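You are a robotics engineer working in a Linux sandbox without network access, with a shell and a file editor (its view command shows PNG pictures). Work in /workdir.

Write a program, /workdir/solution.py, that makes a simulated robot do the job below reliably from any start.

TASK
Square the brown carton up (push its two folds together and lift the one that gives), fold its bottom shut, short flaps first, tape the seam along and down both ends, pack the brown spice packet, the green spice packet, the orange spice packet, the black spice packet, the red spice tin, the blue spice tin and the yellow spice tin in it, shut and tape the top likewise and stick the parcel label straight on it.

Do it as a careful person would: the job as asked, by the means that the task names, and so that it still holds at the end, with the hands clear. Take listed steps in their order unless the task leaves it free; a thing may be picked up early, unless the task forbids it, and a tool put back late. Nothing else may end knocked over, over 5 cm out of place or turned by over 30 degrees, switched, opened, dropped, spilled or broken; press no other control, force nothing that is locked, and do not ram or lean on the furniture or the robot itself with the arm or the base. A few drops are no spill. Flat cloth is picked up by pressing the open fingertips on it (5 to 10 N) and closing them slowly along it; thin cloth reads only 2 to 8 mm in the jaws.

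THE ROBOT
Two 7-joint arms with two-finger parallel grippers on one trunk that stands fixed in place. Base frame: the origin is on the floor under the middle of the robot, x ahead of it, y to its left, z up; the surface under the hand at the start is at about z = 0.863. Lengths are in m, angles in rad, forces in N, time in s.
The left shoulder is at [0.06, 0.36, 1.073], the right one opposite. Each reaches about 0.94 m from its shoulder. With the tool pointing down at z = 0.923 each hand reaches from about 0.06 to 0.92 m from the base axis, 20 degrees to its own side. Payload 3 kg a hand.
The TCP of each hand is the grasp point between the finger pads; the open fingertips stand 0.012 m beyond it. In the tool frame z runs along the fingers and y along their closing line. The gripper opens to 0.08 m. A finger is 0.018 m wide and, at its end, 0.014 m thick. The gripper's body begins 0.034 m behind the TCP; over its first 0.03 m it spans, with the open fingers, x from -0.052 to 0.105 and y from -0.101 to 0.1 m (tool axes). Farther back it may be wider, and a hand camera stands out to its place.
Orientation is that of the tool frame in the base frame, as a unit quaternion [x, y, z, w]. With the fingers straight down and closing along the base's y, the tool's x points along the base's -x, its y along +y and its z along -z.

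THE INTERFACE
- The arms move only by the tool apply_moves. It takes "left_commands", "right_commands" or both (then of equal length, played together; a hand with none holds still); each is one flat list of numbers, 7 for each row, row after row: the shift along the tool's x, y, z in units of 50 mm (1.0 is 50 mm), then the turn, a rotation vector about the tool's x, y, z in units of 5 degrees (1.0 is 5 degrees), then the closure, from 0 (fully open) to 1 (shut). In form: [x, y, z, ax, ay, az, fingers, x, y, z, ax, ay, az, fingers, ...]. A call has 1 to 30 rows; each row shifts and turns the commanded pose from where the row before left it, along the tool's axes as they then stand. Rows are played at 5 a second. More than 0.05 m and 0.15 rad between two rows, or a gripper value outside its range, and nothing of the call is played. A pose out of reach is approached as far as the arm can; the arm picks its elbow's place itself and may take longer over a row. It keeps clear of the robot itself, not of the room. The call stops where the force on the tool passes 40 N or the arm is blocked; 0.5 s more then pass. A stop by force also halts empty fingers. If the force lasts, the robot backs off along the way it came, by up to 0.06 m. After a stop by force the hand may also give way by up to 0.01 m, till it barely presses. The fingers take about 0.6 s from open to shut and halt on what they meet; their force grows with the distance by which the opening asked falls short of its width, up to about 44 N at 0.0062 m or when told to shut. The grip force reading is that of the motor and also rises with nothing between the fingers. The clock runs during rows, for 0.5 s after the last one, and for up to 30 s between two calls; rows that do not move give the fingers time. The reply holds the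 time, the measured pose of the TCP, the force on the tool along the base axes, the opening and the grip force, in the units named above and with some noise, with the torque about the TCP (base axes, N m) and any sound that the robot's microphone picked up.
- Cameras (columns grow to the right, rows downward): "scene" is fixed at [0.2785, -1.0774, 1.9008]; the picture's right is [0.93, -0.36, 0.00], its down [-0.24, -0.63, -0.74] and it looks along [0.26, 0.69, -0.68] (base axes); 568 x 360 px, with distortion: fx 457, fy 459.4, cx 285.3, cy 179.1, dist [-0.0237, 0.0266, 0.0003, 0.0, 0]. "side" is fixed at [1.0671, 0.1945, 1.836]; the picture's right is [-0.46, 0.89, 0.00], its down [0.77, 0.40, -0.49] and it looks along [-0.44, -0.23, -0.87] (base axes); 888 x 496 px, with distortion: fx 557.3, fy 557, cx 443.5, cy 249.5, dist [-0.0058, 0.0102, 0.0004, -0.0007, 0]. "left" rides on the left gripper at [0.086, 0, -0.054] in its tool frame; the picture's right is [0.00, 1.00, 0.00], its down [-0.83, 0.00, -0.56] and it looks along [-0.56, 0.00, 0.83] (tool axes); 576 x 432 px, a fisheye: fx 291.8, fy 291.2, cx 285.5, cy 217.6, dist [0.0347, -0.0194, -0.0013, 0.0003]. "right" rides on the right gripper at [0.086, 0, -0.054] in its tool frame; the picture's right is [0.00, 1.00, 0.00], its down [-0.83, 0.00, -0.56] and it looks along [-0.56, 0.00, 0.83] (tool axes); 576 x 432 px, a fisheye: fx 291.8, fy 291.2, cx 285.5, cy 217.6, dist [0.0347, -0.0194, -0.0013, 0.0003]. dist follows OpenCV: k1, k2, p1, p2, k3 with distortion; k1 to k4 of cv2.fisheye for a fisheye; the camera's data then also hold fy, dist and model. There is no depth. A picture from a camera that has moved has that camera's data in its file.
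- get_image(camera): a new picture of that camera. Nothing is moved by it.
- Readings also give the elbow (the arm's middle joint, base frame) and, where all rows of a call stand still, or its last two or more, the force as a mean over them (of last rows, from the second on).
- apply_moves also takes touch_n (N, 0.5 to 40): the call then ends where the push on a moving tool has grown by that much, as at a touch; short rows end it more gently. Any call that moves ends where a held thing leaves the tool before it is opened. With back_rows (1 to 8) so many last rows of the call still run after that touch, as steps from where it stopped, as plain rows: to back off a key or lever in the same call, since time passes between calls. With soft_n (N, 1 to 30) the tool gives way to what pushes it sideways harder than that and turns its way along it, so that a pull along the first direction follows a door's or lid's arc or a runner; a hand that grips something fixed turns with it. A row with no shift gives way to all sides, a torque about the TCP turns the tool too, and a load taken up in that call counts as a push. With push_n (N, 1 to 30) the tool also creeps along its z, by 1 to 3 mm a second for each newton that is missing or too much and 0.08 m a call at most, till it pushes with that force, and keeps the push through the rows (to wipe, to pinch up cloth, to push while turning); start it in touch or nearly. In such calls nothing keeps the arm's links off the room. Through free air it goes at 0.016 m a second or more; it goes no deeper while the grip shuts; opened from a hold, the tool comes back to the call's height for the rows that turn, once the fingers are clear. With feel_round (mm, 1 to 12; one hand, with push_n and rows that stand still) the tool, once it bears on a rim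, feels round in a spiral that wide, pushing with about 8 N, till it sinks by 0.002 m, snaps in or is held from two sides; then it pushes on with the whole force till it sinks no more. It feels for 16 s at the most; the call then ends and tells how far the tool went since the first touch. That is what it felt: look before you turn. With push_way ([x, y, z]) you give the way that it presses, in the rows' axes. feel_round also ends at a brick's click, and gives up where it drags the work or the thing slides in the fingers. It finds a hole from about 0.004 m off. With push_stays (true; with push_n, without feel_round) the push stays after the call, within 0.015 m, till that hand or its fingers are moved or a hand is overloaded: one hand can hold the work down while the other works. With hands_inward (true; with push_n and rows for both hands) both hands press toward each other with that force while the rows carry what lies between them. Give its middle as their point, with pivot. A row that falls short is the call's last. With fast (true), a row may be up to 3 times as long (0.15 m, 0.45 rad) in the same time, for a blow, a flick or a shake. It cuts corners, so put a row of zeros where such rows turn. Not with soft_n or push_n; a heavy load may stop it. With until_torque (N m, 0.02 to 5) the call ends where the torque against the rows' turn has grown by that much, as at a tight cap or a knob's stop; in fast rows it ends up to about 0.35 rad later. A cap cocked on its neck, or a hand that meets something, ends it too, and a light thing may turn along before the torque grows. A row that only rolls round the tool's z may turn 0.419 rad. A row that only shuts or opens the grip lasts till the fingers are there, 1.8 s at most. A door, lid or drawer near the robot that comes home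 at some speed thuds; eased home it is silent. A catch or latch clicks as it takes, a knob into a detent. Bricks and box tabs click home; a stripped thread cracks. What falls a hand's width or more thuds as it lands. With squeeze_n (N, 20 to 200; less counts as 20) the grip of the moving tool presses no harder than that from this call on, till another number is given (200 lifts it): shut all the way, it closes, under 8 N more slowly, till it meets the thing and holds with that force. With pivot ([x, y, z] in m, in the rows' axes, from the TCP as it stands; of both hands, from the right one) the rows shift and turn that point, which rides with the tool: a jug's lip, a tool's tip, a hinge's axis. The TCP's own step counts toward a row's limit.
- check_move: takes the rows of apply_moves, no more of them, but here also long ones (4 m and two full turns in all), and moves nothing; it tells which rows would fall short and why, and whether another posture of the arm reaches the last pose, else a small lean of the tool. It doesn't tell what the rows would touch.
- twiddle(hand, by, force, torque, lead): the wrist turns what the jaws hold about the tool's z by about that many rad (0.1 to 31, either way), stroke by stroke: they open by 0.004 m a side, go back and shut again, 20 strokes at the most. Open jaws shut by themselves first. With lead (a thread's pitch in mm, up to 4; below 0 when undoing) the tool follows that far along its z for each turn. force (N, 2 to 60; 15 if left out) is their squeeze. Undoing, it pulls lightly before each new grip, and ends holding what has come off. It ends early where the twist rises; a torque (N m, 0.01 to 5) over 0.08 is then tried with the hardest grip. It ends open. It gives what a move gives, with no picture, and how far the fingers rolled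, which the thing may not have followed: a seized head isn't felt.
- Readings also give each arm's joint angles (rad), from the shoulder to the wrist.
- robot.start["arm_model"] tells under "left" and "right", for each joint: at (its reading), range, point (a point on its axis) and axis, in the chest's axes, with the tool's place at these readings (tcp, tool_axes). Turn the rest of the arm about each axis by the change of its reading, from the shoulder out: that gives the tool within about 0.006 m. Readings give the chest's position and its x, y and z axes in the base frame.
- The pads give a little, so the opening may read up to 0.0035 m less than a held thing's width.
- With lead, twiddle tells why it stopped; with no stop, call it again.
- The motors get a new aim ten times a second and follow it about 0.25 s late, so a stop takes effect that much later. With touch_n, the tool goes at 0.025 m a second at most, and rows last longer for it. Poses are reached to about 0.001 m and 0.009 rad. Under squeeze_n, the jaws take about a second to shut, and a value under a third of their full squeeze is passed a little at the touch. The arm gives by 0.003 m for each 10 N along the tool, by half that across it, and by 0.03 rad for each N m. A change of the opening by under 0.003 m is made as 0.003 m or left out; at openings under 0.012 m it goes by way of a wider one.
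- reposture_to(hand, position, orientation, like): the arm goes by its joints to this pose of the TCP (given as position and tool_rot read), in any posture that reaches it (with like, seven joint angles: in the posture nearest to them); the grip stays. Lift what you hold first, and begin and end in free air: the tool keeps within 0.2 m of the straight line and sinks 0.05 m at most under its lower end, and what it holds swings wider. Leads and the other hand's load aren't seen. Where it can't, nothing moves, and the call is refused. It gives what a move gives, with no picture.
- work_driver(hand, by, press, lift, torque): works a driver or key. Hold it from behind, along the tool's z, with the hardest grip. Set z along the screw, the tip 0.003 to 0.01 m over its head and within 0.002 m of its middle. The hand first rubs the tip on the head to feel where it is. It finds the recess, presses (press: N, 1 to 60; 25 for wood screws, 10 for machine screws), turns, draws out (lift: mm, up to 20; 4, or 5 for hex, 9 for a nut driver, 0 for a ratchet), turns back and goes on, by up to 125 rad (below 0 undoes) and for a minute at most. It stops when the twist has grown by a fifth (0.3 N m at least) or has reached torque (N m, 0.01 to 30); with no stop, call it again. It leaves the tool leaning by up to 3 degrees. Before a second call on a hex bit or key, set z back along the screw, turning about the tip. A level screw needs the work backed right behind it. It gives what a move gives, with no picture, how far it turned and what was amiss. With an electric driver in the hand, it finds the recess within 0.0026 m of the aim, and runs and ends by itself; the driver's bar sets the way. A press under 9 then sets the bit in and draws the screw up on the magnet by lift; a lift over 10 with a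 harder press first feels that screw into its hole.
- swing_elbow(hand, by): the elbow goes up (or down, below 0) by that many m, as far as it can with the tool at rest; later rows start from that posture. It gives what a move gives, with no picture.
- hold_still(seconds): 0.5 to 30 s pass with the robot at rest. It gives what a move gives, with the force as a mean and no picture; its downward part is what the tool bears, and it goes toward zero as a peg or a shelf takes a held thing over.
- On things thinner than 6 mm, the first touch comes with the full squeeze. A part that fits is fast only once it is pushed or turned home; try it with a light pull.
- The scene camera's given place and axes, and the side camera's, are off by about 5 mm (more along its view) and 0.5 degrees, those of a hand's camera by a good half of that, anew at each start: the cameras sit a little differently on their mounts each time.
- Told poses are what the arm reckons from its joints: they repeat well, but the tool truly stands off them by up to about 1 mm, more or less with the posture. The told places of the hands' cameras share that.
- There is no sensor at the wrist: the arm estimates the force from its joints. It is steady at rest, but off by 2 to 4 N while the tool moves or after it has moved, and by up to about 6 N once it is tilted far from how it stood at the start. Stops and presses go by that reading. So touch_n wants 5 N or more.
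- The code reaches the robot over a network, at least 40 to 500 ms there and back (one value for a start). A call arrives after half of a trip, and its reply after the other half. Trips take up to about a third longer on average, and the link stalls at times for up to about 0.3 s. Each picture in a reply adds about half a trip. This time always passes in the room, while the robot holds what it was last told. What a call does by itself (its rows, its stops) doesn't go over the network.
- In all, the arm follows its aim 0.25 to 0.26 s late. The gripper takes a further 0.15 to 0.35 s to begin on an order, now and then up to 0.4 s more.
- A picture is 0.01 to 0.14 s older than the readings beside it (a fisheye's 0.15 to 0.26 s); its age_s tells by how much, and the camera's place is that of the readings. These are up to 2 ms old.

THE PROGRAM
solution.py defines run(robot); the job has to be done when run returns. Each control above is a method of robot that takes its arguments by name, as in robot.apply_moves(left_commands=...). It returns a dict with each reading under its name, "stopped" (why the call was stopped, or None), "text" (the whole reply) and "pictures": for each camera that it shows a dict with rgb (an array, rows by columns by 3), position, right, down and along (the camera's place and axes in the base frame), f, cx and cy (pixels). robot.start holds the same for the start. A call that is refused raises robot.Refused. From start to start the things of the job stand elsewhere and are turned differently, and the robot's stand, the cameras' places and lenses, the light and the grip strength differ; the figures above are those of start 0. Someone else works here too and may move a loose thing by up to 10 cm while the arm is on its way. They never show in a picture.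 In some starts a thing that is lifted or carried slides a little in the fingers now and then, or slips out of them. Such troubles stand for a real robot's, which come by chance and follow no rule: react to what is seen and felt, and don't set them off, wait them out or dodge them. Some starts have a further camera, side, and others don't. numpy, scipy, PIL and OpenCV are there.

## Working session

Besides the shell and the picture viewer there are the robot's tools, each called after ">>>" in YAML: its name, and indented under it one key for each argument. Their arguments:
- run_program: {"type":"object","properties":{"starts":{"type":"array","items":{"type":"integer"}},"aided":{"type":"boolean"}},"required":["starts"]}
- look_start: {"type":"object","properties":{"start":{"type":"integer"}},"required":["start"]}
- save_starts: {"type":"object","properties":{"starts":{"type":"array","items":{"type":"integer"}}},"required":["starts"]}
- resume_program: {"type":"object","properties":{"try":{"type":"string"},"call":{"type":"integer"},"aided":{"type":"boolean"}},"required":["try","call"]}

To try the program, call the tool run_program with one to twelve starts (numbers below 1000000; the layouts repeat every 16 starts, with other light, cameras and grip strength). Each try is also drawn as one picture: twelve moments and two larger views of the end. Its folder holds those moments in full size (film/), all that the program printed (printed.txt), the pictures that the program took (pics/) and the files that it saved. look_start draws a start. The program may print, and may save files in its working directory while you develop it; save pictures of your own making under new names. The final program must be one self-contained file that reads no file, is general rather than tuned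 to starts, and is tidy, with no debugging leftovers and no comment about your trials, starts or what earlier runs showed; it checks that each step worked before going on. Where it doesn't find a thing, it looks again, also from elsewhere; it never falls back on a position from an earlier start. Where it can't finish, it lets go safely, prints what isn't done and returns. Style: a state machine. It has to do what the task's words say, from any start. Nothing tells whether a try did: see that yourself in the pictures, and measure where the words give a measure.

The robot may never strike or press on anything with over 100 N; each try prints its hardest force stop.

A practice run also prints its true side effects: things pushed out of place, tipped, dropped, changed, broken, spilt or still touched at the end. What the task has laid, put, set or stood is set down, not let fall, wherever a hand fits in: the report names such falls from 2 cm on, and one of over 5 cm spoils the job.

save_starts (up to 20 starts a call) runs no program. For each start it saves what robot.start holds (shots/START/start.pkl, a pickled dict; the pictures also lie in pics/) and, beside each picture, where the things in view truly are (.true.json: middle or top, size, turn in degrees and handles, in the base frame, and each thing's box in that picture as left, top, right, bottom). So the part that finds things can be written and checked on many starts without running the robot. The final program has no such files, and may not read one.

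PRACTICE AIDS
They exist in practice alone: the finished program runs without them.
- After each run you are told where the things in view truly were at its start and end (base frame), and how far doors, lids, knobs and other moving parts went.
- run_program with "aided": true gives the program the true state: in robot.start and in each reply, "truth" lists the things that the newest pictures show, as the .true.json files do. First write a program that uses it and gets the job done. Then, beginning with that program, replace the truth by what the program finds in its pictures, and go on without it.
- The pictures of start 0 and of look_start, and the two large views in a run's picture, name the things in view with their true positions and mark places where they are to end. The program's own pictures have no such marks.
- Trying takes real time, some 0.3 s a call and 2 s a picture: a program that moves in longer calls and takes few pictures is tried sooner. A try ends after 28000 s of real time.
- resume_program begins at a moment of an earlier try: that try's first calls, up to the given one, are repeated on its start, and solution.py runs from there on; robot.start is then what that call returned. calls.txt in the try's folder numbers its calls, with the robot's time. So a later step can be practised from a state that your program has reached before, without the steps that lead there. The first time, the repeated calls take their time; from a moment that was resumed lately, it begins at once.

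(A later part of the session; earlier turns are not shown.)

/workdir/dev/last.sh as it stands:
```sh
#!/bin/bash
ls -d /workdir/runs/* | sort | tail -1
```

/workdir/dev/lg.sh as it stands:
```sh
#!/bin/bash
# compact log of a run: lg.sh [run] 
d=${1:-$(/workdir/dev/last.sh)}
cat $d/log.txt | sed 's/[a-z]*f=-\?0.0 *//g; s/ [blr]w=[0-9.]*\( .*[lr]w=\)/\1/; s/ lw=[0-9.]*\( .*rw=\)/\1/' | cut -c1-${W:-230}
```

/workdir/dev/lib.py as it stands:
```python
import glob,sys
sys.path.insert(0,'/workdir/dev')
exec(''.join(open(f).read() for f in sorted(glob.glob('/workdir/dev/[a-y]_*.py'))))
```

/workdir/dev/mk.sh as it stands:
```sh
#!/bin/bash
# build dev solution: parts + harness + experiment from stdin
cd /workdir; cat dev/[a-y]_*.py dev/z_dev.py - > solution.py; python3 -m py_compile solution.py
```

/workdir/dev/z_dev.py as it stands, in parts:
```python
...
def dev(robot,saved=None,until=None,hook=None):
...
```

```bash
cd /workdir; sed -n 290,553p dev/d_job.py; cat dev/mock.py
```

```text
        arms.travel(**{h: [squeezing(0.226, 0.18, 0.18)[h], squeezing(0.226, 0.05, 0.05)[h]] for h in HANDS})
        arms.trim(*HANDS)
        if arms.sweep(squeezing, [(0.226, 0.05, 0.05), (0.226, 0, 0)], touch_n=10):
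            raise Trouble("a hand met something beside the carton")
        arms.sweep(squeezing, [(0.226, 0, 0), (0.207, 0, 0), (0.207, 0, 0), (0.207, 0, 0)], speed=0.02)
        arms.sweep(squeezing, [(0.207, 0, 0), (0.207, 0.009, 0.009), (0.207, 0.009, 0.009)], speed=0.004)
        arms.sweep(squeezing, [(0.207, 0.009, 0.009), (0.207, 0.009, 0.02), (0.207, 0.004, 0.04), (0.207, 0.002, 0.06)], speed=0.015)
        if arms.sweep(bending, [(28, 0.003, 0, 1), (47, 0.003, 0, 1)], touch_n=18):
            raise Trouble("neither fold gave")
        arms.sweep(bending, [(47, 0.003, 0, 1), (62, 0.018, 12, 0.5), (80, 0.05, 21, 0), (100, 0.082, 33, 0), (128, 0.118, 52, 0)], speed=0.04)
        arms.wait(5)
        arms.sweep(bending, [(128, 0.118, 52, 0), (100, 0.075, 34, 0), (88, 0.045, 26, 0)], speed=0.04)
        (left, _), (right, _) = arms.aim["left"], arms.aim["right"]
        arms.move(right=[(right + 0.03 * e + 0.02 * Z,), (right + 0.03 * e + 0.1 * Z,)], left=[(left - 0.015 * e,), (left - 0.05 * e + 0.02 * Z,)], speed=0.05)
        arms.move(left=[(left - 0.06 * e + 0.22 * Z,)])
        self.tube = np.array([*(middle - 0.075 * e)[:2], flat[2]])
        del self.room.at["flat"]
        return "stand"

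    def stand(self):
        """Takes the lying carton by its two short bottom flaps and stands it on its top."""
        arms = self.arms
        self.tube, angle = self.find_carton({angle: lying_tube(angle) for angle in range(35, 100, 7)}, self.tube)
        e = turn(Z, self.tube[2]) @ X
        bottom, middle = np.cross(e, Z), placed((0, 0, 0.089), self.tube)
        R = tool(-bottom - Z, Z)

        def flap(k, angle, back=0.0, up=0.0):
            return middle - k * 0.1215 * e + 0.12 * (e * cosd(angle) + Z * sind(angle)) + (up - 0.0855) * Z + (0.1255 + back) * bottom, R

        def carrying(t, gap):
            Q = turn(Z, t * wrap(STAND_AT[2] - 180 - self.tube[2])) @ turn(e, -90 * t)
            centre = middle + t * (np.array([*STAND_AT[:2], 0]) - middle)
            centre[2] = TABLE + 0.1355 * sind(90 * t) + 0.089 * cosd(90 * t) + gap
            return {h: (centre + Q @ (flap(k, 90)[0] - middle), Q @ R) for h, k in SIDE.items()}

        arms.travel(**{h: [(flap(k, angle, 0.02, 0.24)[0] - k * 0.05 * e, tool(-Z, -bottom), 0.08), flap(k, angle, 0.04, 0.1), flap(k, angle, 0.035, 0.02)] for h, k in SIDE.items()})
        arms.trim(*HANDS)
        self.both(lambda k: [flap(k, angle), (None, None, 0.02), (*flap(k, 90), 0.008)], speed=0.05)
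        arms.shut(*HANDS)
        if min(arms.opening(h) for h in HANDS) < 0.0015:
            raise Trouble("a flap is not in the fingers")
        arms.sweep(carrying, [(0, 0), (0, 0.045), (0.7, 0.045), (1, 0.025)], speed=0.08, spin=0.4)
        arms.sweep(carrying, [(1, 0.025), (1, 0.002)], speed=0.03)
        self.both(lambda k: [(None, None, 0.06)] * 3)
        arms.move(**{h: [(arms.aim[h][0] + [0, 0, 0.045],), (arms.aim[h][0] + [-0.04, 0.03 * k, 0.08], tool(-Z, X))] for h, k in SIDE.items()})
        self.box = Box(STAND_AT, CREASE["bottom"])
        return "fold"

    def turn_box(self, goal):
        """Carries the open carton to a pose by its short flaps."""
        arms = self.arms
        for _ in range(3):
            self.find_box(0)
            box = self.box
            if math.dist(box.pose[:2], goal[:2]) < 0.012 and abs(box.pose[2] - goal[2]) < 4:
                return
            arms.travel(**{h: [(*box.pinch(k, 0.035), 0.07)] for h, k in SIDE.items()})
            if self.both(lambda k: [box.pinch(k, -0.015)], touch_n=8):
                raise Trouble("a finger came down on a flap")
            arms.shut(*HANDS)
            ways = [Box(pose, box.height) for pose in np.linspace(box.pose, goal, 8)]
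            self.both(lambda k: [way.pinch(k, -0.007) for way in ways] + [ways[-1].pinch(k, -0.0155)], speed=0.08, spin=0.5)
            self.both(lambda k: [(None, None, 0.06)] * 3 + [(*ways[-1].pinch(k, 0.035), 0.08)])
            self.box = ways[-1]
        raise Trouble("the carton does not stay where it is put")

    # ------------------------------------------------------------ shutting and taping

    def fold(self):
        """Folds the short flaps in, then holds them down with one hand while the first long flap goes over them."""
        arms = self.arms
        self.turn_box(SHUT_AT)
        box = self.box

        def short(inside, up):
            return {h: box.short_flap(k, inside, up) for h, k in SIDE.items()}

        def between(up):
            return box.at(0, 0.045, up + 0.012), tool(-Z, box.s)

        def swing(hand):
            def pushing(angle):
                r, off = np.interp(angle, [0, 35, 90], [0.078, 0.057, 0.052]), 0.002 + 0.018 * max(0, sind(angle - 60))
                return {hand: box.long_flap(SIDE[hand], r * sind(angle) - off * cosd(angle), r * cosd(angle) + off * sind(angle))}
            arms.sweep(pushing, [-12, 35, 60, 93], speed=0.05)

        arms.travel(**{h: [step] for h, step in short(-0.03, 0.1).items()})
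        arms.trim(*HANDS)
        arms.sweep(short, [(-0.03, 0.1), (-0.03, 0.05), (0.024, 0.05), (0.024, -0.014)], speed=0.06)
        arms.wait(4)
        arms.sweep(short, [(0.024, -0.014), (0.024, 0.04), (0.01, 0.11)], speed=0.08)
        arms.move(left=[between(0.11), between(0.05)], right=[box.long_flap(-1, -0.05, 0.11), box.long_flap(-1, -0.02, 0.076)])
        arms.move(left=[between(-0.012)], speed=0.05)
        swing("right")
        arms.move(left=[between(0.1), box.long_flap(1, -0.035, 0.11), box.long_flap(1, -0.02, 0.076)])
        swing("left")
        arms.wait(2)
        self.both(lambda k: [box.long_flap(k, inside, up) for inside, up in ((0.04, 0.035), (-0.02, 0.07), (-0.05, 0.12))], speed=0.08)
        return "tape"

    def tape(self):
        if self.find_box(0, 15, 30, 45, 60) < 30:
            raise Trouble("the flaps did not stay folded")
        self.take_gun()
        self.lay_tape()
        self.return_gun()
        if self.find_box(30, 45, 60, 75, 90) < 90:
            raise Trouble("the tape does not hold the flaps")
        return "flip" if self.side == "bottom" else "label"

    def gun_grasp(self, pose):
        return placed(GUN_GRIP, pose), turn(Z, pose[2]) @ GUN_TOOL

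    def take_gun(self):
        arms, room = self.arms, self.room
        p, R = self.gun_grasp(room.at["gun"])
        arms.travel(right=[(p + 0.3 * Z, R, 0.05), (p + 0.15 * Z,)])
        pose, score = refine([self.view("right")], SHAPES["gun"], room.at["gun"])
        if score < 2 * SEEN:
            raise Trouble("the tape gun is not where it was")
        room.at["gun"] = pose
        p, R = self.gun_grasp(pose)
        arms.move(right=[(p + 0.06 * Z, R)])
        arms.trim("right")
        if arms.move(right=[(p,)], touch_n=8):
            raise Trouble("the hand met something on its way to the tape gun")
        arms.shut("right")
        if not 0.018 < arms.opening("right") < 0.025:
            raise Trouble("the tape gun is not in the fingers")
        arms.move(right=[(p + 0.03 * Z,), (p + 0.25 * Z,)], speed=0.1)

    def lay_tape(self):
        """Up one end, along the seam and down the other end, while the left hand holds the flaps."""
        arms, box = self.arms, self.box

        def roll(keys, **options):
            arms.sweep(lambda along, up, lean: {"right": box.roller(along, up, lean)}, keys, **options)

        def bear(along, up, lean, give):
            roll([(along, up, lean)] * 3)
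            free = arms.force("right")[2]
            for _ in range(12):
                push = arms.force("right")[2] - free
                if push > 6.5:
                    return up
                up -= min(8 - push, 6) * give
                roll([(along, up, lean)] * 3)
            raise Trouble("the roller does not bear on the carton")

        arms.travel(right=[([0.52, -0.3, 1.2],), ([0.55, -0.2, 1.25], box.roller(0, 0, 90)[1])], left=[(), box.astride(0.1, 0.075)])
        arms.move(left=[box.astride(*key) for key in ((0.05, 0.075), (0.035, 0.055), (0.02, 0.04), (-0.002, 0.04))], speed=0.05)
        arms.press("left", -Z, 14)
        arms.travel(right=[box.roller(-0.2, 0.15, 45)])
        roll([(-0.2, 0.15, 45), (-0.16, 0.06, -5), (-0.15, -0.06, -5)])
        arms.trim("right")
        roll([(-0.15, -0.06, -5), (-0.128, -0.06, -5), (-0.128, -0.06, -5), (-0.128, -0.005, -5), (-0.134, 0.008, -5)], speed=0.04)
        roll([(-0.134, 0.008, -5), (-0.129, 0.018, 0), (-0.113, 0.018, 22)])
        up = bear(-0.113, 0.018, 22, 0.00022)
        roll([(-0.113, up, 22), (-0.045, up, 22)], speed=0.05)
        arms.move(left=[box.astride(0.03, 0.04), *(box.long_flap(1, 0.04, *key) for key in ((0.045, 0.07), (0.03, 0.03), (0.014, 0.03)))], speed=0.1)
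        arms.press("left", -Z, 18)
        roll([(-0.045, up, 22), (-0.045, up + 0.002, 26), (-0.045, up + 0.002, 56)])
        up = bear(-0.045, up + 0.002, 56, 0.0005)
        roll([(-0.045, up, 56), (0.115, up, 56)], speed=0.05)
        roll([(0.115, up, 56), (0.122, up + 0.003, 56), (0.13, 0.014, 56), (0.142, 0.01, 56), (0.143, -0.008, 56)], speed=0.04)
        roll([(0.143, -0.008, 56), (0.129, -0.008, 56), (0.129, -0.06, 56)], speed=0.04)
        roll([(0.129, -0.06, 56), (0.15, -0.06, 56), (0.16, 0.06, 56)], speed=0.1)

    def return_gun(self):
        arms, box = self.arms, self.box
        p, R = self.gun_grasp(self.room.at["gun"])
        arms.move(left=[box.long_flap(1, 0.04, 0.04, 0.03), box.long_flap(1, -0.08, 0.12, 0.03)])
        arms.travel(right=[box.roller(0.15, 0.1, 70), ([0.45, -0.2, 1.25], box.roller(0, 0, 90)[1]), ([0.5, -0.33, 1.2], R), (p + 0.15 * Z,), (p + 0.06 * Z,)])
        arms.trim("right")
        arms.move(right=[(p + 0.001 * Z,)], touch_n=12)
        arms.move(right=[(None, None, 0.05)] * 3 + [(p + 0.1 * Z,), (p + 0.3 * Z,)])

    def flip(self):
        """Turns the carton over between the two hands."""
        arms, box = self.arms, self.box

        def holding(gap, height, roll, tilt):
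            return {h: box.flank(k, gap, height, roll, tilt) for h, k in SIDE.items()}

        arms.travel(**{h: [step] for h, step in holding(0.07, 0.27, 0, 90).items()})
        arms.sweep(holding, [(0.07, 0.27, 0, 90), (0.05, 0.16, 0, 35), (0.015, 0.108, 0, 35)])
        arms.trim(*HANDS)
        arms.sweep(holding, [(0.015, 0.108, 0, 35), (-0.004, 0.108, 0, 35)], speed=0.03)
        arms.sweep(holding, [(-0.004, 0.108, 0, 35), (-0.004, 0.19, 0, 0)], speed=0.06, spin=0.4)
        arms.sweep(holding, [(-0.004, 0.19, 0, 0), (-0.004, 0.19, 180, 0)], spin=0.5)
        arms.sweep(holding, [(-0.004, 0.19, 180, 0), (-0.004, 0.11, 180, -20), (-0.004, 0.09, 180, -20)], speed=0.06, spin=0.4)
        arms.sweep(holding, [(-0.004, 0.09, 180, -20), (-0.004, 0.08, 180, -20)], speed=0.02)
        arms.sweep(holding, [(-0.004, 0.08, 180, -20), (0.04, 0.085, 180, -20), (0.07, 0.2, 180, -30), (0.09, 0.28, 160, -70)], speed=0.1)
        self.side = "top"
        return "present"

    # ------------------------------------------------------------ packing

    def present(self):
        self.turn_box(PACK_AT)
        self.refind_items()
        return "pack"

    def pack(self):
        """Sets the next item into the middle of its lane and pushes it to its end."""
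        arms, room, name = self.arms, self.room, ITEMS[len(self.packed)]
        if self.attempt:
            self.refind_items()
        if not room.grasp(name, room.at[name], True):
            self.park(name)
            return "pack"
        pose, score = refine([self.view("right")], standing(CREASE["top"], 0), self.box.pose)
        if score > 1.5 * SEEN:
            self.box, room.at["open"] = Box(pose, CREASE["top"]), pose
        else:
            self.find_box(0)
        box, (lane, end, inner) = self.box, SLOTS[name]
        p, R, opening = self.pick(name, True)
        entry = 0 if end else -0.016 * (lane > 0)
        arms.travel(left=[self.above(p, R, 0.25), box.inside(lane, entry, 0.25)])
        arms.trim("left")
        arms.move(left=[box.inside(lane, entry, 0.17)])
        if arms.move(left=[box.inside(lane, entry, 0.041)], touch_n=8):
            raise Trouble("the hand met something in the carton")
        along, tilt = {1: (0.028, 15), 0: (entry, 0), -1: (-0.016, 0)}[end]
        arms.move(left=[box.inside(lane, along, 0.041, tilt)], speed=0.04, spin=0.3)
        arms.move(left=[(None, None, arms.opening("left") + 0.011)] * 4 + [box.inside(lane, along - 0.03 * sind(tilt), 0.07, tilt)], speed=0.05)
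        self.packed.append(name)
        del room.at[name]
        if end:
            behind, tilt = {1: (-0.016, 0), -1: (0.028, 15)}[end]
            arms.move(left=[(None, None, 0.0)] * 2 + [box.inside(lane, behind, 0.07, tilt)], speed=0.06, spin=0.4)
            if not arms.move(left=[box.inside(lane, behind, 0.043, tilt)], touch_n=8):
                along = min(0.016, inner - 0.014)
                spread = np.linspace(0, 2 * (inner - 0.014 - along), 8)
                arms.move(left=[box.inside(lane, end * along, 0.041), *((None, None, gap) for gap in spread), (), ()], speed=0.04, spin=0.3)
        arms.move(left=[(*box.inside(lane, 0, 0.08), 0.04), box.inside(lane, 0, 0.25)], speed=0.1)
        return "pack" if len(self.packed) < len(ITEMS) else "fold"

    # ------------------------------------------------------------ the label

    def label(self):
        """Peels the label off by its overhanging end, and lays it lengthwise on the top, far end first."""
        arms, box, feeder = self.arms, self.box, self.room.at["feeder"]
        way = turn(Z, feeder[2]) @ X
        tip = placed((-0.044, 0, 0.075), feeder)
        arms.travel(right=[(*pinching(tip - 0.04 * way + 0.2 * Z, way, 45), 0.04), pinching(tip - 0.04 * way, way, 45)])
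        arms.trim("right")
        arms.move(right=[pinching(tip, way, 45)], speed=0.05)
        arms.move(right=[(*pinching(tip + up * Z, way, 45), opening) for up, opening in ((0, 0.02), (0.005, 0.008), (0.012, 0), (0.018, 0), (0.018, 0))], squeeze_n=200)
        arms.move(right=[pinching(tip + 0.04 * Z, way, 45), pinching(tip + 0.2 * Z, way, 45)], speed=0.04)
        far, way = box.at(-0.052, -0.04, 0.002), -box.d

        def laying(back, up, pitch):
            return {"right": pinching(far - back * way + up * Z, way, pitch)}

        arms.travel(right=[laying(0.059, 0.15, 45)["right"]], speed=0.15)
        arms.trim("right")
        arms.sweep(laying, [(0.059, 0.15, 45), (0.059, 0.083, 45), (0.078, 0.06, 45), (0.087, 0.042, 45), (0.0915, 0.028, 48), (0.092, 0.024, 50)], speed=0.03)
        arms.move(right=[(None, None, 0.014)] * 4)
        arms.sweep(laying, [(0.092, 0.024, 50), (0.12, 0.03, 50), (0.15, 0.07, 50)], speed=0.03)
        self.find_box(90)
        return "done"
"""mock.py LAYOUT..: dry run with ideal vision; reports IK trouble and hand/obstacle overlaps"""
exec(open('/workdir/dev/lib.py').read())
import pickle,kin,sys,collections
L=pickle.load(open('/workdir/v/layouts.pkl','rb'))
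class Mock:
    class Refused(Exception): pass
    def __init__(s):
        st=kin._s; s.q={h:np.array(st[h+'_joint angles']) for h in HANDS}; s.P={h:kin.ARM[h].fk(s.q[h])[:2] for h in HANDS}; s.o=dict.fromkeys(HANDS,0.08); s.t=0; s.n=0; s.pics=0; s.f=0
        s.start=s.reply(); s.bad={}; s.state=''
    def reply(s,stop=None):
        r={'stopped':stop,'text':'heard: rip'}
        for h in HANDS:
            o=s.o[h]
            if o<0.001: o={'clear':0.043,'pack':0.043,'tape':0.022}.get(s.state,0.003)
            r.update({h+'_position':s.P[h][0],h+'_tool_rot':Rotation.from_matrix(s.P[h][1]).as_quat(),h+'_opening':o,h+'_ft_force':[0,0,s.n*4.0],h+'_grip_force':30})
        return r
    def note(s,k,v):
        k=(s.state,k)
        if k not in s.bad or v[0]<s.bad[k][0]: s.bad[k]=v
    def apply_moves(s,**kw):
        s.n+=1; R_={h:np.reshape(kw[h+'_commands'],(-1,7)) for h in HANDS if h+'_commands' in kw}
        for i in range(len(next(iter(R_.values())))):
            s.t+=0.2
            for h,rows in R_.items():
                r=rows[i]; assert np.linalg.norm(r[:3])<=1.0001 and np.linalg.norm(r[3:6])*math.radians(5)<=0.15001,r
                if 'touch_n' in kw: s.t+=max(0,np.linalg.norm(r[:3])*0.05/0.025-0.2)/len(R_)
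                p,R=s.P[h]; p=p+R@r[:3]*0.05; R=R@Rotation.from_rotvec(np.radians(r[3:6]*5)).as_matrix(); s.P[h]=(p,R); s.o[h]=0.08*(1-r[6])
                if IK:
                    q,ok=kin.ARM[h].ik(p,R,s.q[h],it=25,pull=0.1); s.q[h]=q
                    if not ok: s.note(h+' ik',(-round(float(np.linalg.norm(kin.ARM[h].fk(q)[0]-p)),3),s.n,np.round(p,2).tolist(),np.round(q,1).tolist()))
                pts=hand_points(h,p,R,s.o[h])
                for n in s.job.room.at:
                    if n in('flat','open') or (n in ITEMS and s.state in('clear','pack')) or (n=='gun' and s.state=='tape' and h=='right') or (n=='feeder' and s.state=='label'): continue
                    d=distance(pts,BULK[n],s.job.room.at[n]).min()
                    if d<0.004: s.note(h+' '+n,(round(float(d),3),s.n))
            if IK and i%2==0:
                g=kin.gap(*(kin.balls(h,s.q[h]) for h in HANDS))
                if g<0.0: s.note('arms',(round(float(g),3),s.n))
        s.t+=0.7
        return s.reply('as much as was asked' if 'touch_n' in kw and s.state=='slide' else None)
    def hold_still(s,seconds): s.t+=seconds; return s.reply()
IK='noik' not in sys.argv
for k in [int(a) for a in sys.argv[1:] if a.isdigit()]:
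    m=Mock(); j=Job(m); m.job=j; at,near,left=L[k]
    def view(h): m.pics+=1
    j.view=view; globals().update(refine=lambda v,s,p,*a:(np.array(p,float),0.5))
    def survey():
        for pl in LOOKOUTS[:3]: j.look(pl)
        j.room.at=dict(at); j.room.edges=(near,min(left,max(at[n][1] for n in ITEMS)+0.1)); return 'clear'
    j.survey=survey; j.find_items=lambda v:[]
    def fc(shapes,near):
        j.look(BESIDE); K=list(shapes); return np.array(near,float),(77 if 77 in K else K[-1])
    j.find_carton=fc
    for name in 'survey clear slide square stand fold tape flip present pack label'.split():
        def w(name=name,fn=getattr(j,name)):
            m.state=name; return fn()
        setattr(j,name,w)
    if os.path.exists('/workdir/dev/mockhook.py') if (os:=__import__('os')) else 0: exec(open('/workdir/dev/mockhook.py').read())
    j.run(); print(k,'t=%.0f calls %d pics %d'%(m.t,m.n,m.pics))
    for key,v in m.bad.items(): print('   ',*key,v)
```

```bash
cd /workdir; dev/mk.sh <<'E'
def run(robot): dev(robot)
E
```

```text
(no output)
```

>>> run_program:
  starts: [18]
  aided: true

```text
start 18: the program ran to its end; ended at 115 s after 41 calls; force stops 0; side effects: none; picture: runs/048_start18/film.png
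truly, at the start (base frame, m): brown carton middle [0.689, -0.019, 0.865], turned -90.0 degrees; spice packet middle [0.726, 0.163, 0.882], turned -81.0 degrees; brown carton inside top [0.644, -0.019, 0.951], turned -90.0 degrees; spice packet middle [0.905, 0.153, 0.882], turned -33.0 degrees; spice packet middle [0.818, 0.232, 0.882], turned -5.0 degrees; spice packet middle [0.631, 0.359, 0.882], turned -154.0 degrees; spice tin middle [0.589, 0.224, 0.882], turned 125.0 degrees; spice tin middle [0.443, 0.213, 0.882], turned -155.0 degrees; spice tin middle [0.667, 0.278, 0.882], turned -15.0 degrees; parcel label middle [0.746, -0.591, 0.938], turned -89.0 degrees; brown carton back bottom flap middle [0.596, -0.19, 0.875], turned to 0.0 degrees (shut 90.0, open 0.0); brown carton right bottom flap middle [0.601, -0.225, 0.868], turned to -0.0 degrees (shut 90.0, open 0.0); brown carton front bottom flap middle [0.595, -0.02, 0.865], turned to 0.0 degrees (shut 90.0, open 0.0); brown carton left bottom flap middle [0.598, 0.015, 0.872], turned to 0.0 degrees (shut 90.0, open 0.0); brown carton back wall middle [0.69, -0.189, 0.875], turned to 178.0 degrees (shut 90.0, open 0.0); brown carton left wall middle [0.688, 0.016, 0.872], turned to 2.0 degrees (shut 90.0, open 0.0)
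truly, at the end (base frame, m): brown carton middle [0.616, 0.006, 0.865], turned -103.0 degrees; spice packet middle [0.726, 0.163, 0.882], turned -81.0 degrees; brown carton inside top [0.572, 0.016, 0.952], turned -103.0 degrees; spice packet middle [0.51, 0.307, 0.882], turned -90.0 degrees; spice packet middle [0.818, 0.232, 0.882], turned -5.0 degrees; spice packet middle [0.631, 0.359, 0.882], turned -154.0 degrees; spice tin middle [0.589, 0.224, 0.882], turned 125.0 degrees; spice tin middle [0.443, 0.213, 0.882], turned -155.0 degrees; spice tin middle [0.667, 0.278, 0.882], turned -15.0 degrees; parcel label middle [0.746, -0.591, 0.938], turned -89.0 degrees; brown carton left wall middle [0.624, 0.04, 0.872], turned to 2.0 degrees (shut 90.0, open 0.0); brown carton left bottom flap middle [0.536, 0.06, 0.871], turned to 0.4 degrees (shut 90.0, open 0.0); brown carton left top flap middle [0.711, 0.02, 0.871], turned to 0.3 degrees (shut 90.0, open 0.0); brown carton right wall middle [0.569, -0.194, 0.868], turned to 2.0 degrees (shut 90.0, open 0.0); brown carton back wall middle [0.577, -0.16, 0.875], turned to 178.0 degrees (shut 90.0, open 0.0); brown carton front bottom flap middle [0.524, 0.027, 0.865], turned to -0.0 degrees (shut 90.0, open 0.0)
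truly, parts that move: brown carton back bottom flap turns from 90 (shut) to 0 (open) degrees: 0 at the start, 0 to 0 on the way, 0 at the end; brown carton right bottom flap turns from 90 (shut) to 0 (open) degrees: -0 at the start, -0 to -0 on the way, -0 at the end; brown carton front bottom flap turns from 90 (shut) to 0 (open) degrees: 0 at the start, 0 to 0 on the way, -0 at the end; brown carton left bottom flap turns from 90 (shut) to 0 (open) degrees: 0 at the start, 0 to 0.4 on the way, 0.4 at the end; brown carton back wall turns from 90 (shut) to 0 (open) degrees: 178 at the start, 177.6 to 178 on the way, 178 at the end; brown carton left wall turns from 90 (shut) to 0 (open) degrees: 2 at the start, 2 to 2.4 on the way, 2 at the end; brown carton left top flap turns from 90 (shut) to 0 (open) degrees: 0 at the start, 0 to 0.3 on the way, 0.3 at the end; brown carton right top flap turns from 90 (shut) to 0 (open) degrees: -0 at the start, -0 to -0 on the way, -0 at the end
square: neither fold gave
```

```bash
cd /workdir; W=220 dev/lg.sh; ls runs/048_start18/pics
```

```text
== survey (bottom, try 0) @0
#1  t2 L(0.4663,0.2399,1.2532) F(0.9,-2.7,2.0) o0.0799 R(0.4662,-0.2799,1.2536) F(-0.3,0.5,0.9) o0.0799 C(0.689,-0.019,0.865) y-90 t0 bw=178.0 
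#2 img left C(0.689,-0.019,0.865) y-90 t0 bw=178.0 
#3 img right C(0.689,-0.019,0.865) y-90 t0 bw=178.0 
#4  t6 L(0.7079,0.1999,1.2391) F(1.9,-2.2,1.7) o0.0799 R(0.6621,-0.4008,1.2307) F(-0.4,-0.5,-0.2) o0.0799 C(0.689,-0.019,0.865) y-90 t0 lw=2.0 
#5 img left C(0.689,-0.019,0.865) y-90 t0 lw=2.0 
#6 img right C(0.689,-0.019,0.865) y-90 t0 lw=2.0 
#7  t12 L(0.5370,0.2847,1.2230) F(0.5,-0.3,1.1) o0.0799 R(0.5365,-0.3448,1.2237) F(-0.4,-1.3,0.5) o0.0799 C(0.689,-0.019,0.865) y-90 t0 bw=178.0 
#8 img left C(0.689,-0.019,0.865) y-90 t0 bw=178.0 
#9 img right C(0.689,-0.019,0.865) y-90 t0 bw=178.0 
== clear (bottom, try 0) @9
#10  t26 L(0.8600,0.1661,0.9626) F(1.2,0.8,-0.7) o0.0620 C(0.689,-0.019,0.865) y-90 t0 lw=2.0  
#11 img left C(0.689,-0.019,0.865) y-90 t0 lw=2.0
#12  t29 L(0.8726,0.1647,0.9261) F(1.6,-0.4,-0.3) o0.0620 C(0.689,-0.019,0.865) y-90 t0 lw=2.0  
#13  t31 L(0.8882,0.1633,0.8891) F(1.7,0.8,-0.2) o0.0620 C(0.689,-0.019,0.865) y-90 t0 lw=2.0  
#14 img left C(0.689,-0.019,0.865) y-90 t0 lw=2.0
#15  t34 L(0.8883,0.1635,0.8896) F(1.7,1.3,0.1) o0.0465 C(0.689,-0.019,0.865) y-90 t0 lw=2.0  
#16  t36 L(0.8578,0.1665,0.9630) F(1.0,0.5,-2.1) o0.0465 C(0.689,-0.019,0.865) y-90 t0 lw=2.0  
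#17  t44 L(0.4959,0.3539,0.9698) F(0.0,1.0,0.3) o0.0465 C(0.689,-0.019,0.865) y-90 t0 lw=2.0 
#18  t50 L(0.5043,0.3372,0.9178) F(1.9,1.5,0.4) o0.0465 C(0.689,-0.019,0.865) y-90 t0 lw=2.0 
#19  t52 L(0.5100,0.3273,0.8920) F(1.7,-0.1,0.3) o0.0465 C(0.689,-0.019,0.865) y-90 t0 lw=2.0 
#20  t56 L(0.4957,0.3538,1.1152) F(2.1,0.1,0.4) o0.0624 C(0.689,-0.019,0.865) y-90 t0 bw=178.0 
== clear (bottom, try 0) @20
== slide (bottom, try 0) @20
#21  t62 L(0.5303,0.2084,1.3141) F(1.9,-0.4,1.2) o0.0795 R(0.5302,-0.2100,1.3121) F(-1.1,-1.9,0.0) o0.0799 C(0.689,-0.019,0.865) y-90 t0 
#22 img left C(0.689,-0.019,0.865) y-90 t0 
#23 img right C(0.689,-0.019,0.865) y-90 t0 
-- carton (0.690,-0.109,-88.973) key 0 err(1,-5,1.0)
#24  t71 R(0.6907,-0.1073,0.9093) F(-0.4,0.3,-0.4) o0.0799 C(0.689,-0.019,0.865) y-90 t0 lw=2.0  
#25  t73 R(0.6905,-0.1074,0.8887) F(0.7,-0.8,-0.1) o0.0799 C(0.689,-0.019,0.865) y-90 t0 lw=2.0 STOP:stopped in row 2 (right hand): the force on the tool changed by as much as was asked; the commanded pose now l 
#26  t78 R(0.5933,-0.0802,0.8884) F(5.4,-0.9,9.8) o0.0799 C(0.616,0.005,0.865) y-103 t0 lw=2.0  
#27  t80 R(0.5916,-0.0808,1.0325) F(0.8,-0.4,-0.9) o0.0799 C(0.615,0.005,0.865) y-103 t0 lw=2.0  
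#28  t84 L(0.5306,0.2084,1.3140) F(-0.8,-0.6,1.6) o0.0795 R(0.5292,-0.2106,1.3055) F(-0.6,-0.8,-0.9) o0.0799 C(0.615,0.005,0.865) y-103 t0 bw=178.0 
#29 img left C(0.615,0.005,0.865) y-103 t0 bw=178.0 
#30 img right C(0.615,0.005,0.865) y-103 t0 rw=2.0
-- carton (0.595,-0.083,-103.113) key 0 err(-1,-5,-0.1)
== clear (bottom, try 0) @30
== square (bottom, try 0) @30
#31  t87 L(0.5305,0.2085,1.3140) F(-0.8,-0.6,1.6) o0.0795 R(0.5293,-0.2106,1.3055) F(-0.7,-0.9,-1.1) o0.0799 C(0.615,0.005,0.865) y-103 t0 rw=2.0  
#32 img left C(0.615,0.005,0.865) y-103 t0 rw=2.0
#33 img right C(0.615,0.005,0.865) y-103 t0 rw=2.0
-- carton (0.595,-0.083,-103.073) key 0 err(-1,-5,-0.1)
#34  t95 L(0.6459,0.1396,0.9278) F(-0.9,-2.2,0.4) o0.0515 R(0.5419,-0.2995,0.9209) F(0.5,-0.3,0.5) o0.0502 C(0.615,0.005,0.865) y-103 t0 rw=2.0  
#35  t97 L(0.6467,0.1403,0.9268) F(1.3,-2.0,1.5) o0.0515 R(0.5443,-0.3001,0.9280) F(-1.0,-0.2,-2.1) o0.0502 C(0.615,0.005,0.865) y-103 t0 rw=2.0  
#36  t100 L(0.6469,0.1399,0.8772) F(0.5,-1.3,2.2) o0.0515 R(0.5443,-0.3002,0.8784) F(0.4,0.7,-0.1) o0.0502 C(0.615,0.005,0.865) y-103 t0 rw=2.0  
#37  t102 L(0.6443,0.1284,0.8768) F(4.4,14.1,1.4) o0.0515 R(0.5478,-0.2876,0.8780) F(-3.9,-16.7,1.4) o0.0502 C(0.615,0.003,0.865) y-103 t0 rw=2.0  
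#38  t106 L(0.6441,0.1282,0.8843) F(2.8,14.4,-0.5) o0.0515 R(0.5474,-0.2875,0.8854) F(-3.1,-13.3,-1.5) o0.0502 C(0.615,0.003,0.872) y-103 t0 rw=2.0  
#39  t111 L(0.6433,0.1263,0.8781) F(2.3,8.1,-0.5) o0.0515 R(0.5480,-0.2854,0.9359) F(-1.7,-9.9,-1.3) o0.0502 C(0.614,0.001,0.882) y-103 t8 rw=2.4  
#40  t114 L(0.6454,0.1328,0.8765) F(0.2,-1.3,0.7) o0.0515 R(0.5529,-0.2699,0.9774) F(-0.6,0.1,0.6) o0.0502 C(0.616,0.006,0.865) y-103 t0 lbf=0.4 ltf=0.3 rw=2.0 STOP:stopped in row 3 (right hand): the force on the tool ch
!! square: neither fold gave
#41 img scene C(0.616,0.006,0.865) y-103 t0 lbf=0.4 ltf=0.3 rw=2.0
== end @41
000_left.json
000_left.png
000_right.json
000_right.png
000_scene.json
000_scene.png
000_side.json
000_side.png
002_left.json
002_left.png
003_right.json
003_right.png
006_left.json
006_left.png
007_right.json
007_right.png
010_left.json
010_left.png
011_right.json
011_right.png
014_left.json
014_left.png
017_left.json
017_left.png
030_left.json
030_left.png
031_right.json
031_right.png
040_left.json
040_left.png
041_right.json
041_right.png
043_left.json
043_left.png
044_right.json
044_right.png
055_scene.json
055_scene.png
```

View /workdir/runs/048_start18/film.png

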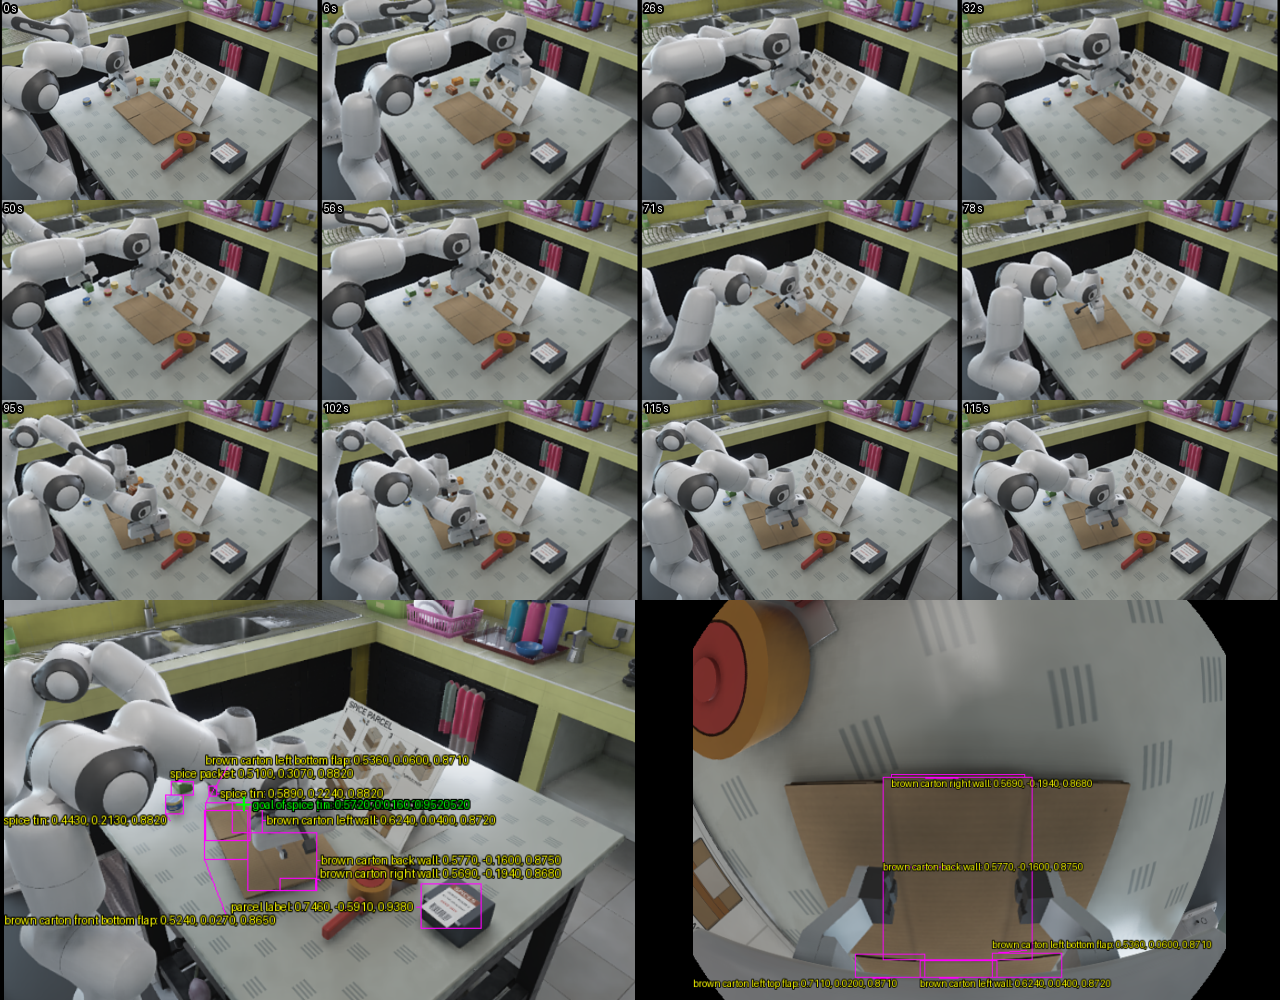

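```bash
cd /workdir; for r in 005 006 007; do echo "## $r"; cat runs/${r}_start12/log.txt 2>/dev/null | cut -c1-260 | head -30 || cat runs/${r}_start12/printed.txt | cut -c1-260 | head -30; done; grep -n "def square" -A40 dev/old_job.txt | cut -c1-200
```

```text
## 005
## 006
#1  t29 L(0.6286,0.1979,0.8767) F(1.4,8.6,-0.1) o0.0500 R(0.5461,-0.2216,0.8770) F(-2.9,-11.0,-0.4) o0.0500 C(0.604,0.072,0.865) y-101 t0 bw=178.0 lbf=0.0 ltf=0.0 lw=2.0 rtf=-0.0  
#2  t30 L(0.6288,0.1981,0.8770) F(2.6,13.2,-0.1) o0.0500 R(0.5468,-0.2211,0.8767) F(-2.7,-14.0,0.1) o0.0500 C(0.604,0.072,0.865) y-101 t0 bw=178.0 lbf=0.0 ltf=0.0 lw=2.0 rtf=-0.0  
#3  t30 L(0.6290,0.1981,0.8767) F(2.7,15.3,0.6) o0.0500 R(0.5467,-0.2210,0.8770) F(-3.3,-16.9,1.2) o0.0500 C(0.604,0.072,0.865) y-101 t0 bw=178.0 lbf=0.0 ltf=0.0 lw=2.0 rtf=-0.0  
#4  t31 L(0.6287,0.1986,0.8769) F(2.7,18.2,-0.4) o0.0500 R(0.5473,-0.2207,0.8766) F(-5.2,-19.2,1.4) o0.0500 C(0.605,0.072,0.866) y-101 t0 bw=178.0 lbf=0.0 ltf=0.0 lw=2.0 rtf=-0.0  
#5  t32 L(0.6291,0.1986,0.8762) F(3.0,19.5,-0.3) o0.0500 R(0.5472,-0.2206,0.8771) F(-4.7,-18.8,2.0) o0.0500 C(0.606,0.072,0.865) y-101 t0 bw=178.0 lbf=0.0 ltf=0.0 lw=2.0 rtf=-0.0  
#6  t33 L(0.6282,0.1987,0.8770) F(4.0,19.1,-1.2) o0.0500 R(0.5471,-0.2207,0.8769) F(-4.1,-18.8,0.4) o0.0500 C(0.606,0.072,0.865) y-101 t0 bw=178.0 lbf=0.0 ltf=0.0 lw=2.0 rtf=-0.0  
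#7  t33 L(0.6284,0.1990,0.8774) F(3.6,19.7,-2.2) o0.0500 R(0.5473,-0.2204,0.8779) F(-4.6,-19.6,-1.1) o0.0500 C(0.606,0.072,0.865) y-101 t0 bw=177.7 lbf=0.0 ltf=0.0 lw=2.3 rtf=-0.0  
#8  t34 L(0.6286,0.1984,0.8790) F(3.6,19.7,-2.3) o0.0500 R(0.5473,-0.2209,0.8784) F(-4.3,-19.9,-0.7) o0.0500 C(0.606,0.072,0.866) y-101 t1 bw=177.1 lbf=0.0 ltf=0.0 lw=2.9 rtf=-0.0  
#9  t35 L(0.6288,0.1987,0.8794) F(3.2,19.1,-2.4) o0.0500 R(0.5472,-0.2205,0.8797) F(-3.7,-18.8,-1.4) o0.0500 C(0.606,0.072,0.866) y-101 t1 bw=176.8 lbf=0.0 ltf=0.0 lw=3.2 rtf=-0.0  
#10  t36 L(0.6290,0.1985,0.8810) F(2.9,19.1,-2.7) o0.0500 R(0.5475,-0.2203,0.8812) F(-4.0,-18.4,-1.1) o0.0500 C(0.606,0.072,0.867) y-101 t1 bw=175.8 lbf=0.0 ltf=0.0 lw=4.2 rtf=-0.0  
#11  t36 L(0.6285,0.1985,0.8817) F(3.3,19.4,-2.7) o0.0500 R(0.5474,-0.2204,0.8816) F(-4.5,-18.7,-1.3) o0.0500 C(0.606,0.072,0.867) y-101 t1 bw=175.5 lbf=0.0 ltf=0.0 lw=4.5 rtf=-0.0  
#12  t37 L(0.6287,0.1983,0.8824) F(3.3,19.0,-2.6) o0.0500 R(0.5472,-0.2206,0.8830) F(-4.7,-19.9,-1.5) o0.0500 C(0.606,0.072,0.868) y-101 t1 bw=174.9 lbf=0.0 ltf=0.0 lw=5.1 rtf=-0.0  
#13  t38 L(0.6290,0.1984,0.8840) F(3.4,19.1,-2.3) o0.0500 R(0.5473,-0.2202,0.8834) F(-5.0,-19.5,-1.3) o0.0500 C(0.606,0.072,0.868) y-101 t2 bw=174.4 lbf=0.0 ltf=0.0 lw=5.7 rtf=-0.0  
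#14  t39 L(0.6290,0.1982,0.8841) F(3.3,19.3,-2.4) o0.0500 R(0.5472,-0.2204,0.8840) F(-5.1,-20.0,-1.1) o0.0500 C(0.606,0.072,0.868) y-101 t2 bw=174.2 lbf=0.0 ltf=0.0 lw=5.8 rtf=-0.0  
#15  t40 L(0.6287,0.1984,0.8837) F(3.5,21.0,-2.2) o0.0500 R(0.5471,-0.2203,0.8838) F(-5.1,-22.4,0.3) o0.0500 C(0.606,0.072,0.868) y-101 t2 bw=174.3 lbf=0.0 ltf=0.0 lw=5.7 rtf=-0.0  
#16  t40 L(0.6290,0.1992,0.8840) F(4.1,22.1,-2.1) o0.0500 R(0.5480,-0.2198,0.8839) F(-5.6,-22.3,1.0) o0.0500 C(0.606,0.073,0.868) y-101 t2 bw=174.2 lbf=0.0 ltf=0.0 lw=5.8 rtf=-0.0  
#17  t41 L(0.6295,0.1988,0.8842) F(4.3,24.1,-2.1) o0.0500 R(0.5481,-0.2201,0.8838) F(-6.0,-23.0,0.0) o0.0500 C(0.607,0.072,0.869) y-101 t2 bw=174.1 lbf=0.0 ltf=0.0 lw=5.9 rtf=-0.0  
#18  t42 L(0.6292,0.1987,0.8837) F(4.3,24.9,-1.8) o0.0500 R(0.5481,-0.2203,0.8839) F(-6.3,-23.2,0.5) o0.0500 C(0.606,0.072,0.868) y-101 t2 bw=174.2 lbf=0.0 ltf=0.0 lw=5.8 rtf=-0.0  
#19  t43 L(0.6292,0.1990,0.8835) F(4.4,25.7,-2.2) o0.0500 R(0.5480,-0.2199,0.8835) F(-6.9,-25.4,0.1) o0.0500 C(0.606,0.073,0.868) y-101 t2 bw=174.4 lbf=0.0 ltf=0.0 lw=5.6 rtf=-0.0  
#20  t43 L(0.6292,0.1989,0.8839) F(4.6,26.9,-2.1) o0.0500 R(0.5480,-0.2200,0.8835) F(-7.2,-26.0,0.2) o0.0500 C(0.606,0.073,0.868) y-101 t2 bw=174.3 lbf=0.0 ltf=0.0 lw=5.7 rtf=-0.0  
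#21  t44 L(0.6294,0.1992,0.8840) F(4.7,27.6,-1.9) o0.0500 R(0.5479,-0.2196,0.8835) F(-6.7,-27.9,0.3) o0.0500 C(0.607,0.073,0.868) y-101 t2 bw=174.3 lbf=0.0 ltf=0.0 lw=5.7 rtf=-0.0  
#22  t45 L(0.6295,0.1992,0.8836) F(4.8,28.9,-1.7) o0.0500 R(0.5479,-0.2196,0.8836) F(-7.0,-28.0,0.5) o0.0500 C(0.607,0.073,0.868) y-101 t2 bw=174.3 lbf=0.0 ltf=0.0 lw=5.7 rtf=-0.0  
#23  t46 L(0.6290,0.1990,0.8842) F(5.3,30.1,-1.8) o0.0500 R(0.5488,-0.2198,0.8837) F(-7.6,-30.2,-0.5) o0.0500 C(0.607,0.073,0.868) y-101 t2 bw=174.2 lbf=0.0 ltf=0.0 lw=5.8 rtf=-0.0  
#24  t46 L(0.6290,0.1990,0.8842) F(5.4,30.6,-1.6) o0.0500 R(0.5488,-0.2198,0.8835) F(-7.8,-30.8,-0.4) o0.0500 C(0.607,0.073,0.868) y-101 t2 bw=174.3 lbf=0.0 ltf=0.0 lw=5.7 rtf=-0.0  
#25 img right C(0.607,0.073,0.868) y-101 t2 bw=174.3 lbf=0.0 ltf=0.0 lw=5.7 rtf=-0.0
## 007
#1  t4 L(0.6287,0.2012,0.9134) F(-1.0,-1.0,-0.6) o0.0500 R(0.5430,-0.2405,0.9125) F(0.1,2.7,-0.9) o0.0500 C(0.602,0.064,0.865) y-101 t0 bw=178.0 lbf=0.0 ltf=0.0 lw=2.0 rtf=-0.0  
#2  t6 L(0.6289,0.2014,0.8774) F(-1.5,-1.6,-0.9) o0.0500 R(0.5425,-0.2405,0.8781) F(-1.1,0.9,-1.5) o0.0500 C(0.602,0.064,0.865) y-101 t0 bw=178.0 lbf=0.0 ltf=0.0 lw=2.0 rtf=-0.0  
#3 img scene C(0.602,0.064,0.865) y-101 t0 bw=178.0 lbf=0.0 ltf=0.0 lw=2.0 rtf=-0.0
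#4  t7 L(0.6275,0.1901,0.8775) F(0.6,11.0,0.2) o0.0500 R(0.5453,-0.2284,0.8778) F(-4.2,-14.3,2.2) o0.0500 C(0.603,0.064,0.865) y-101 t0 bw=178.0 lbf=0.0 ltf=0.0 lw=2.0 rtf=-0.0  
#5  t8 L(0.6271,0.1905,0.8794) F(0.7,11.7,-2.7) o0.0500 R(0.5451,-0.2282,0.8791) F(-3.8,-12.1,-0.3) o0.0500 C(0.603,0.064,0.866) y-101 t0 bw=178.0 lbf=0.0 ltf=0.0 lw=2.0 rtf=-0.0  
#6  t9 L(0.6271,0.1905,0.8827) F(1.4,12.0,-3.1) o0.0500 R(0.5458,-0.2282,0.8828) F(-5.3,-12.4,-1.5) o0.0500 C(0.603,0.064,0.869) y-101 t1 bw=176.5 lbf=0.0 ltf=0.0 lw=3.5 rtf=-0.0  
#7  t10 L(0.6276,0.1901,0.8853) F(0.8,10.4,-2.7) o0.0500 R(0.5454,-0.2282,0.8853) F(-3.8,-10.3,-1.8) o0.0500 C(0.603,0.064,0.869) y-101 t2 bw=173.6 lbf=0.0 ltf=0.0 lw=6.4 rtf=-0.0  
#8  t11 L(0.6275,0.1899,0.8851) F(0.6,10.2,-3.2) o0.0500 R(0.5456,-0.2273,0.8966) F(-4.3,-10.0,-1.3) o0.0500 C(0.603,0.064,0.869) y-101 t2 bw=169.8 lbf=0.0 ltf=0.0 lw=10.2 rtf=-0.0  
#9  t13 L(0.6269,0.1884,0.8803) F(0.7,8.0,-2.7) o0.0500 R(0.5455,-0.2265,0.9168) F(-3.2,-7.8,-1.9) o0.0500 C(0.602,0.062,0.869) y-101 t1 bw=167.2 lbf=0.0 ltf=0.0 lw=12.8 rtf=-0.0  
#10  t14 L(0.6267,0.1870,0.8785) F(0.9,5.8,-2.7) o0.0500 R(0.5460,-0.2252,0.9371) F(-2.4,-5.0,-1.3) o0.0500 C(0.602,0.060,0.874) y-101 t4 bw=167.2 lbf=0.0 ltf=0.0 lw=12.8 rtf=-0.0  
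#11  t16 L(0.6271,0.1878,0.8782) F(1.5,7.5,-3.6) o0.0500 R(0.5468,-0.2222,0.9503) F(-3.3,-6.4,-0.2) o0.0500 C(0.602,0.062,0.877) y-101 t6 bw=167.2 lbf=0.0 ltf=0.0 lw=12.8 rtf=-0.0  
#12  t17 L(0.6261,0.1859,0.8781) F(0.4,3.3,-2.5) o0.0500 R(0.5485,-0.2104,0.9685) F(-4.0,-1.9,-1.7) o0.0500 C(0.601,0.058,0.868) y-101 t1 bw=149.3 lbf=0.0 ltf=0.0 lw=30.7 rtf=-0.0  
#13  t18 L(0.6262,0.1857,0.8777) F(0.4,0.4,-2.3) o0.0500 R(0.5525,-0.1911,0.9909) F(-2.1,-3.4,-1.2) o0.0500 C(0.601,0.057,0.866) y-101 t0 bbf=0.0 bw=135.9 lbf=0.0 ltf=0.0 lw=44.1 rtf=-0.0  
#14  t20 L(0.6262,0.1854,0.8787) F(-0.7,1.0,-2.2) o0.0500 R(0.5567,-0.1689,1.0120) F(-1.9,-2.0,2.9) o0.0500 C(0.601,0.056,0.867) y-101 t1 bbf=0.0 bw=124.1 lbf=0.0 ltf=0.0 lw=55.9 rtf=-0.0  
#15  t21 L(0.6260,0.1849,0.8789) F(-0.5,1.2,-2.5) o0.0500 R(0.5604,-0.1519,1.0226) F(-2.6,-0.9,0.5) o0.0500 C(0.601,0.054,0.868) y-100 t1 bbf=0.0 bw=116.3 lbf=0.0 ltf=0.0 lw=63.7 rtf=-0.0  
#16 img scene C(0.601,0.054,0.868) y-101 t1 bw=116.3 lbf=0.0 ltf=0.0 lw=63.7 rtf=-0.0 rw=63.7
#17 img left C(0.601,0.054,0.868) y-101 t1 bw=116.3 lbf=0.0 ltf=0.0 lw=63.7 rtf=-0.0 rw=63.7
#18 img right C(0.601,0.054,0.868) y-101 t1 bw=116.3 lbf=0.0 ltf=0.0 lw=63.7 rbf=-0.0 rw=63.7
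#19  t22 R(0.5571,-0.1681,1.0118) F(-1.1,-1.1,3.3) o0.0500 C(0.601,0.054,0.867) y-101 t1 bw=123.0 lbf=0.0 ltf=0.0 lw=57.0 rbf=-0.0 rw=57.0  
#20  t24 R(0.5526,-0.1909,0.9916) F(-1.3,-0.7,0.9) o0.0500 C(0.601,0.055,0.867) y-101 t1 bw=133.4 lbf=0.0 ltf=0.0 lw=46.6 rbf=-0.0 rw=46.6  
#21  t25 R(0.5492,-0.2092,0.9689) F(-2.2,-0.6,0.3) o0.0500 C(0.601,0.055,0.867) y-101 t1 bw=143.4 lbf=0.0 ltf=0.0 lw=36.6 rbf=-0.0 rw=36.6  
#22  t26 R(0.5465,-0.2228,0.9430) F(-1.6,0.0,-0.6) o0.0500 C(0.601,0.054,0.867) y-101 t1 lbf=0.0 ltf=0.0 lw=27.0 rbf=-0.0 rw=27.0  
#23 hold_still t37 L(0.6257,0.1837,0.8792) F(-1.3,-0.9,-1.5) o0.0500 R(0.5464,-0.2231,0.9431) F(-1.4,0.7,-0.5) o0.0500 C(0.601,0.054,0.867) y-101 t1 lbf=0.0 ltf=0.0 lw=27.0 rbf=-0.0 rw=27.0  
#24 img scene C(0.601,0.054,0.867) y-101 t1 lbf=0.0 ltf=0.0 lw=27.0 rbf=-0.0 rw=27.0
```

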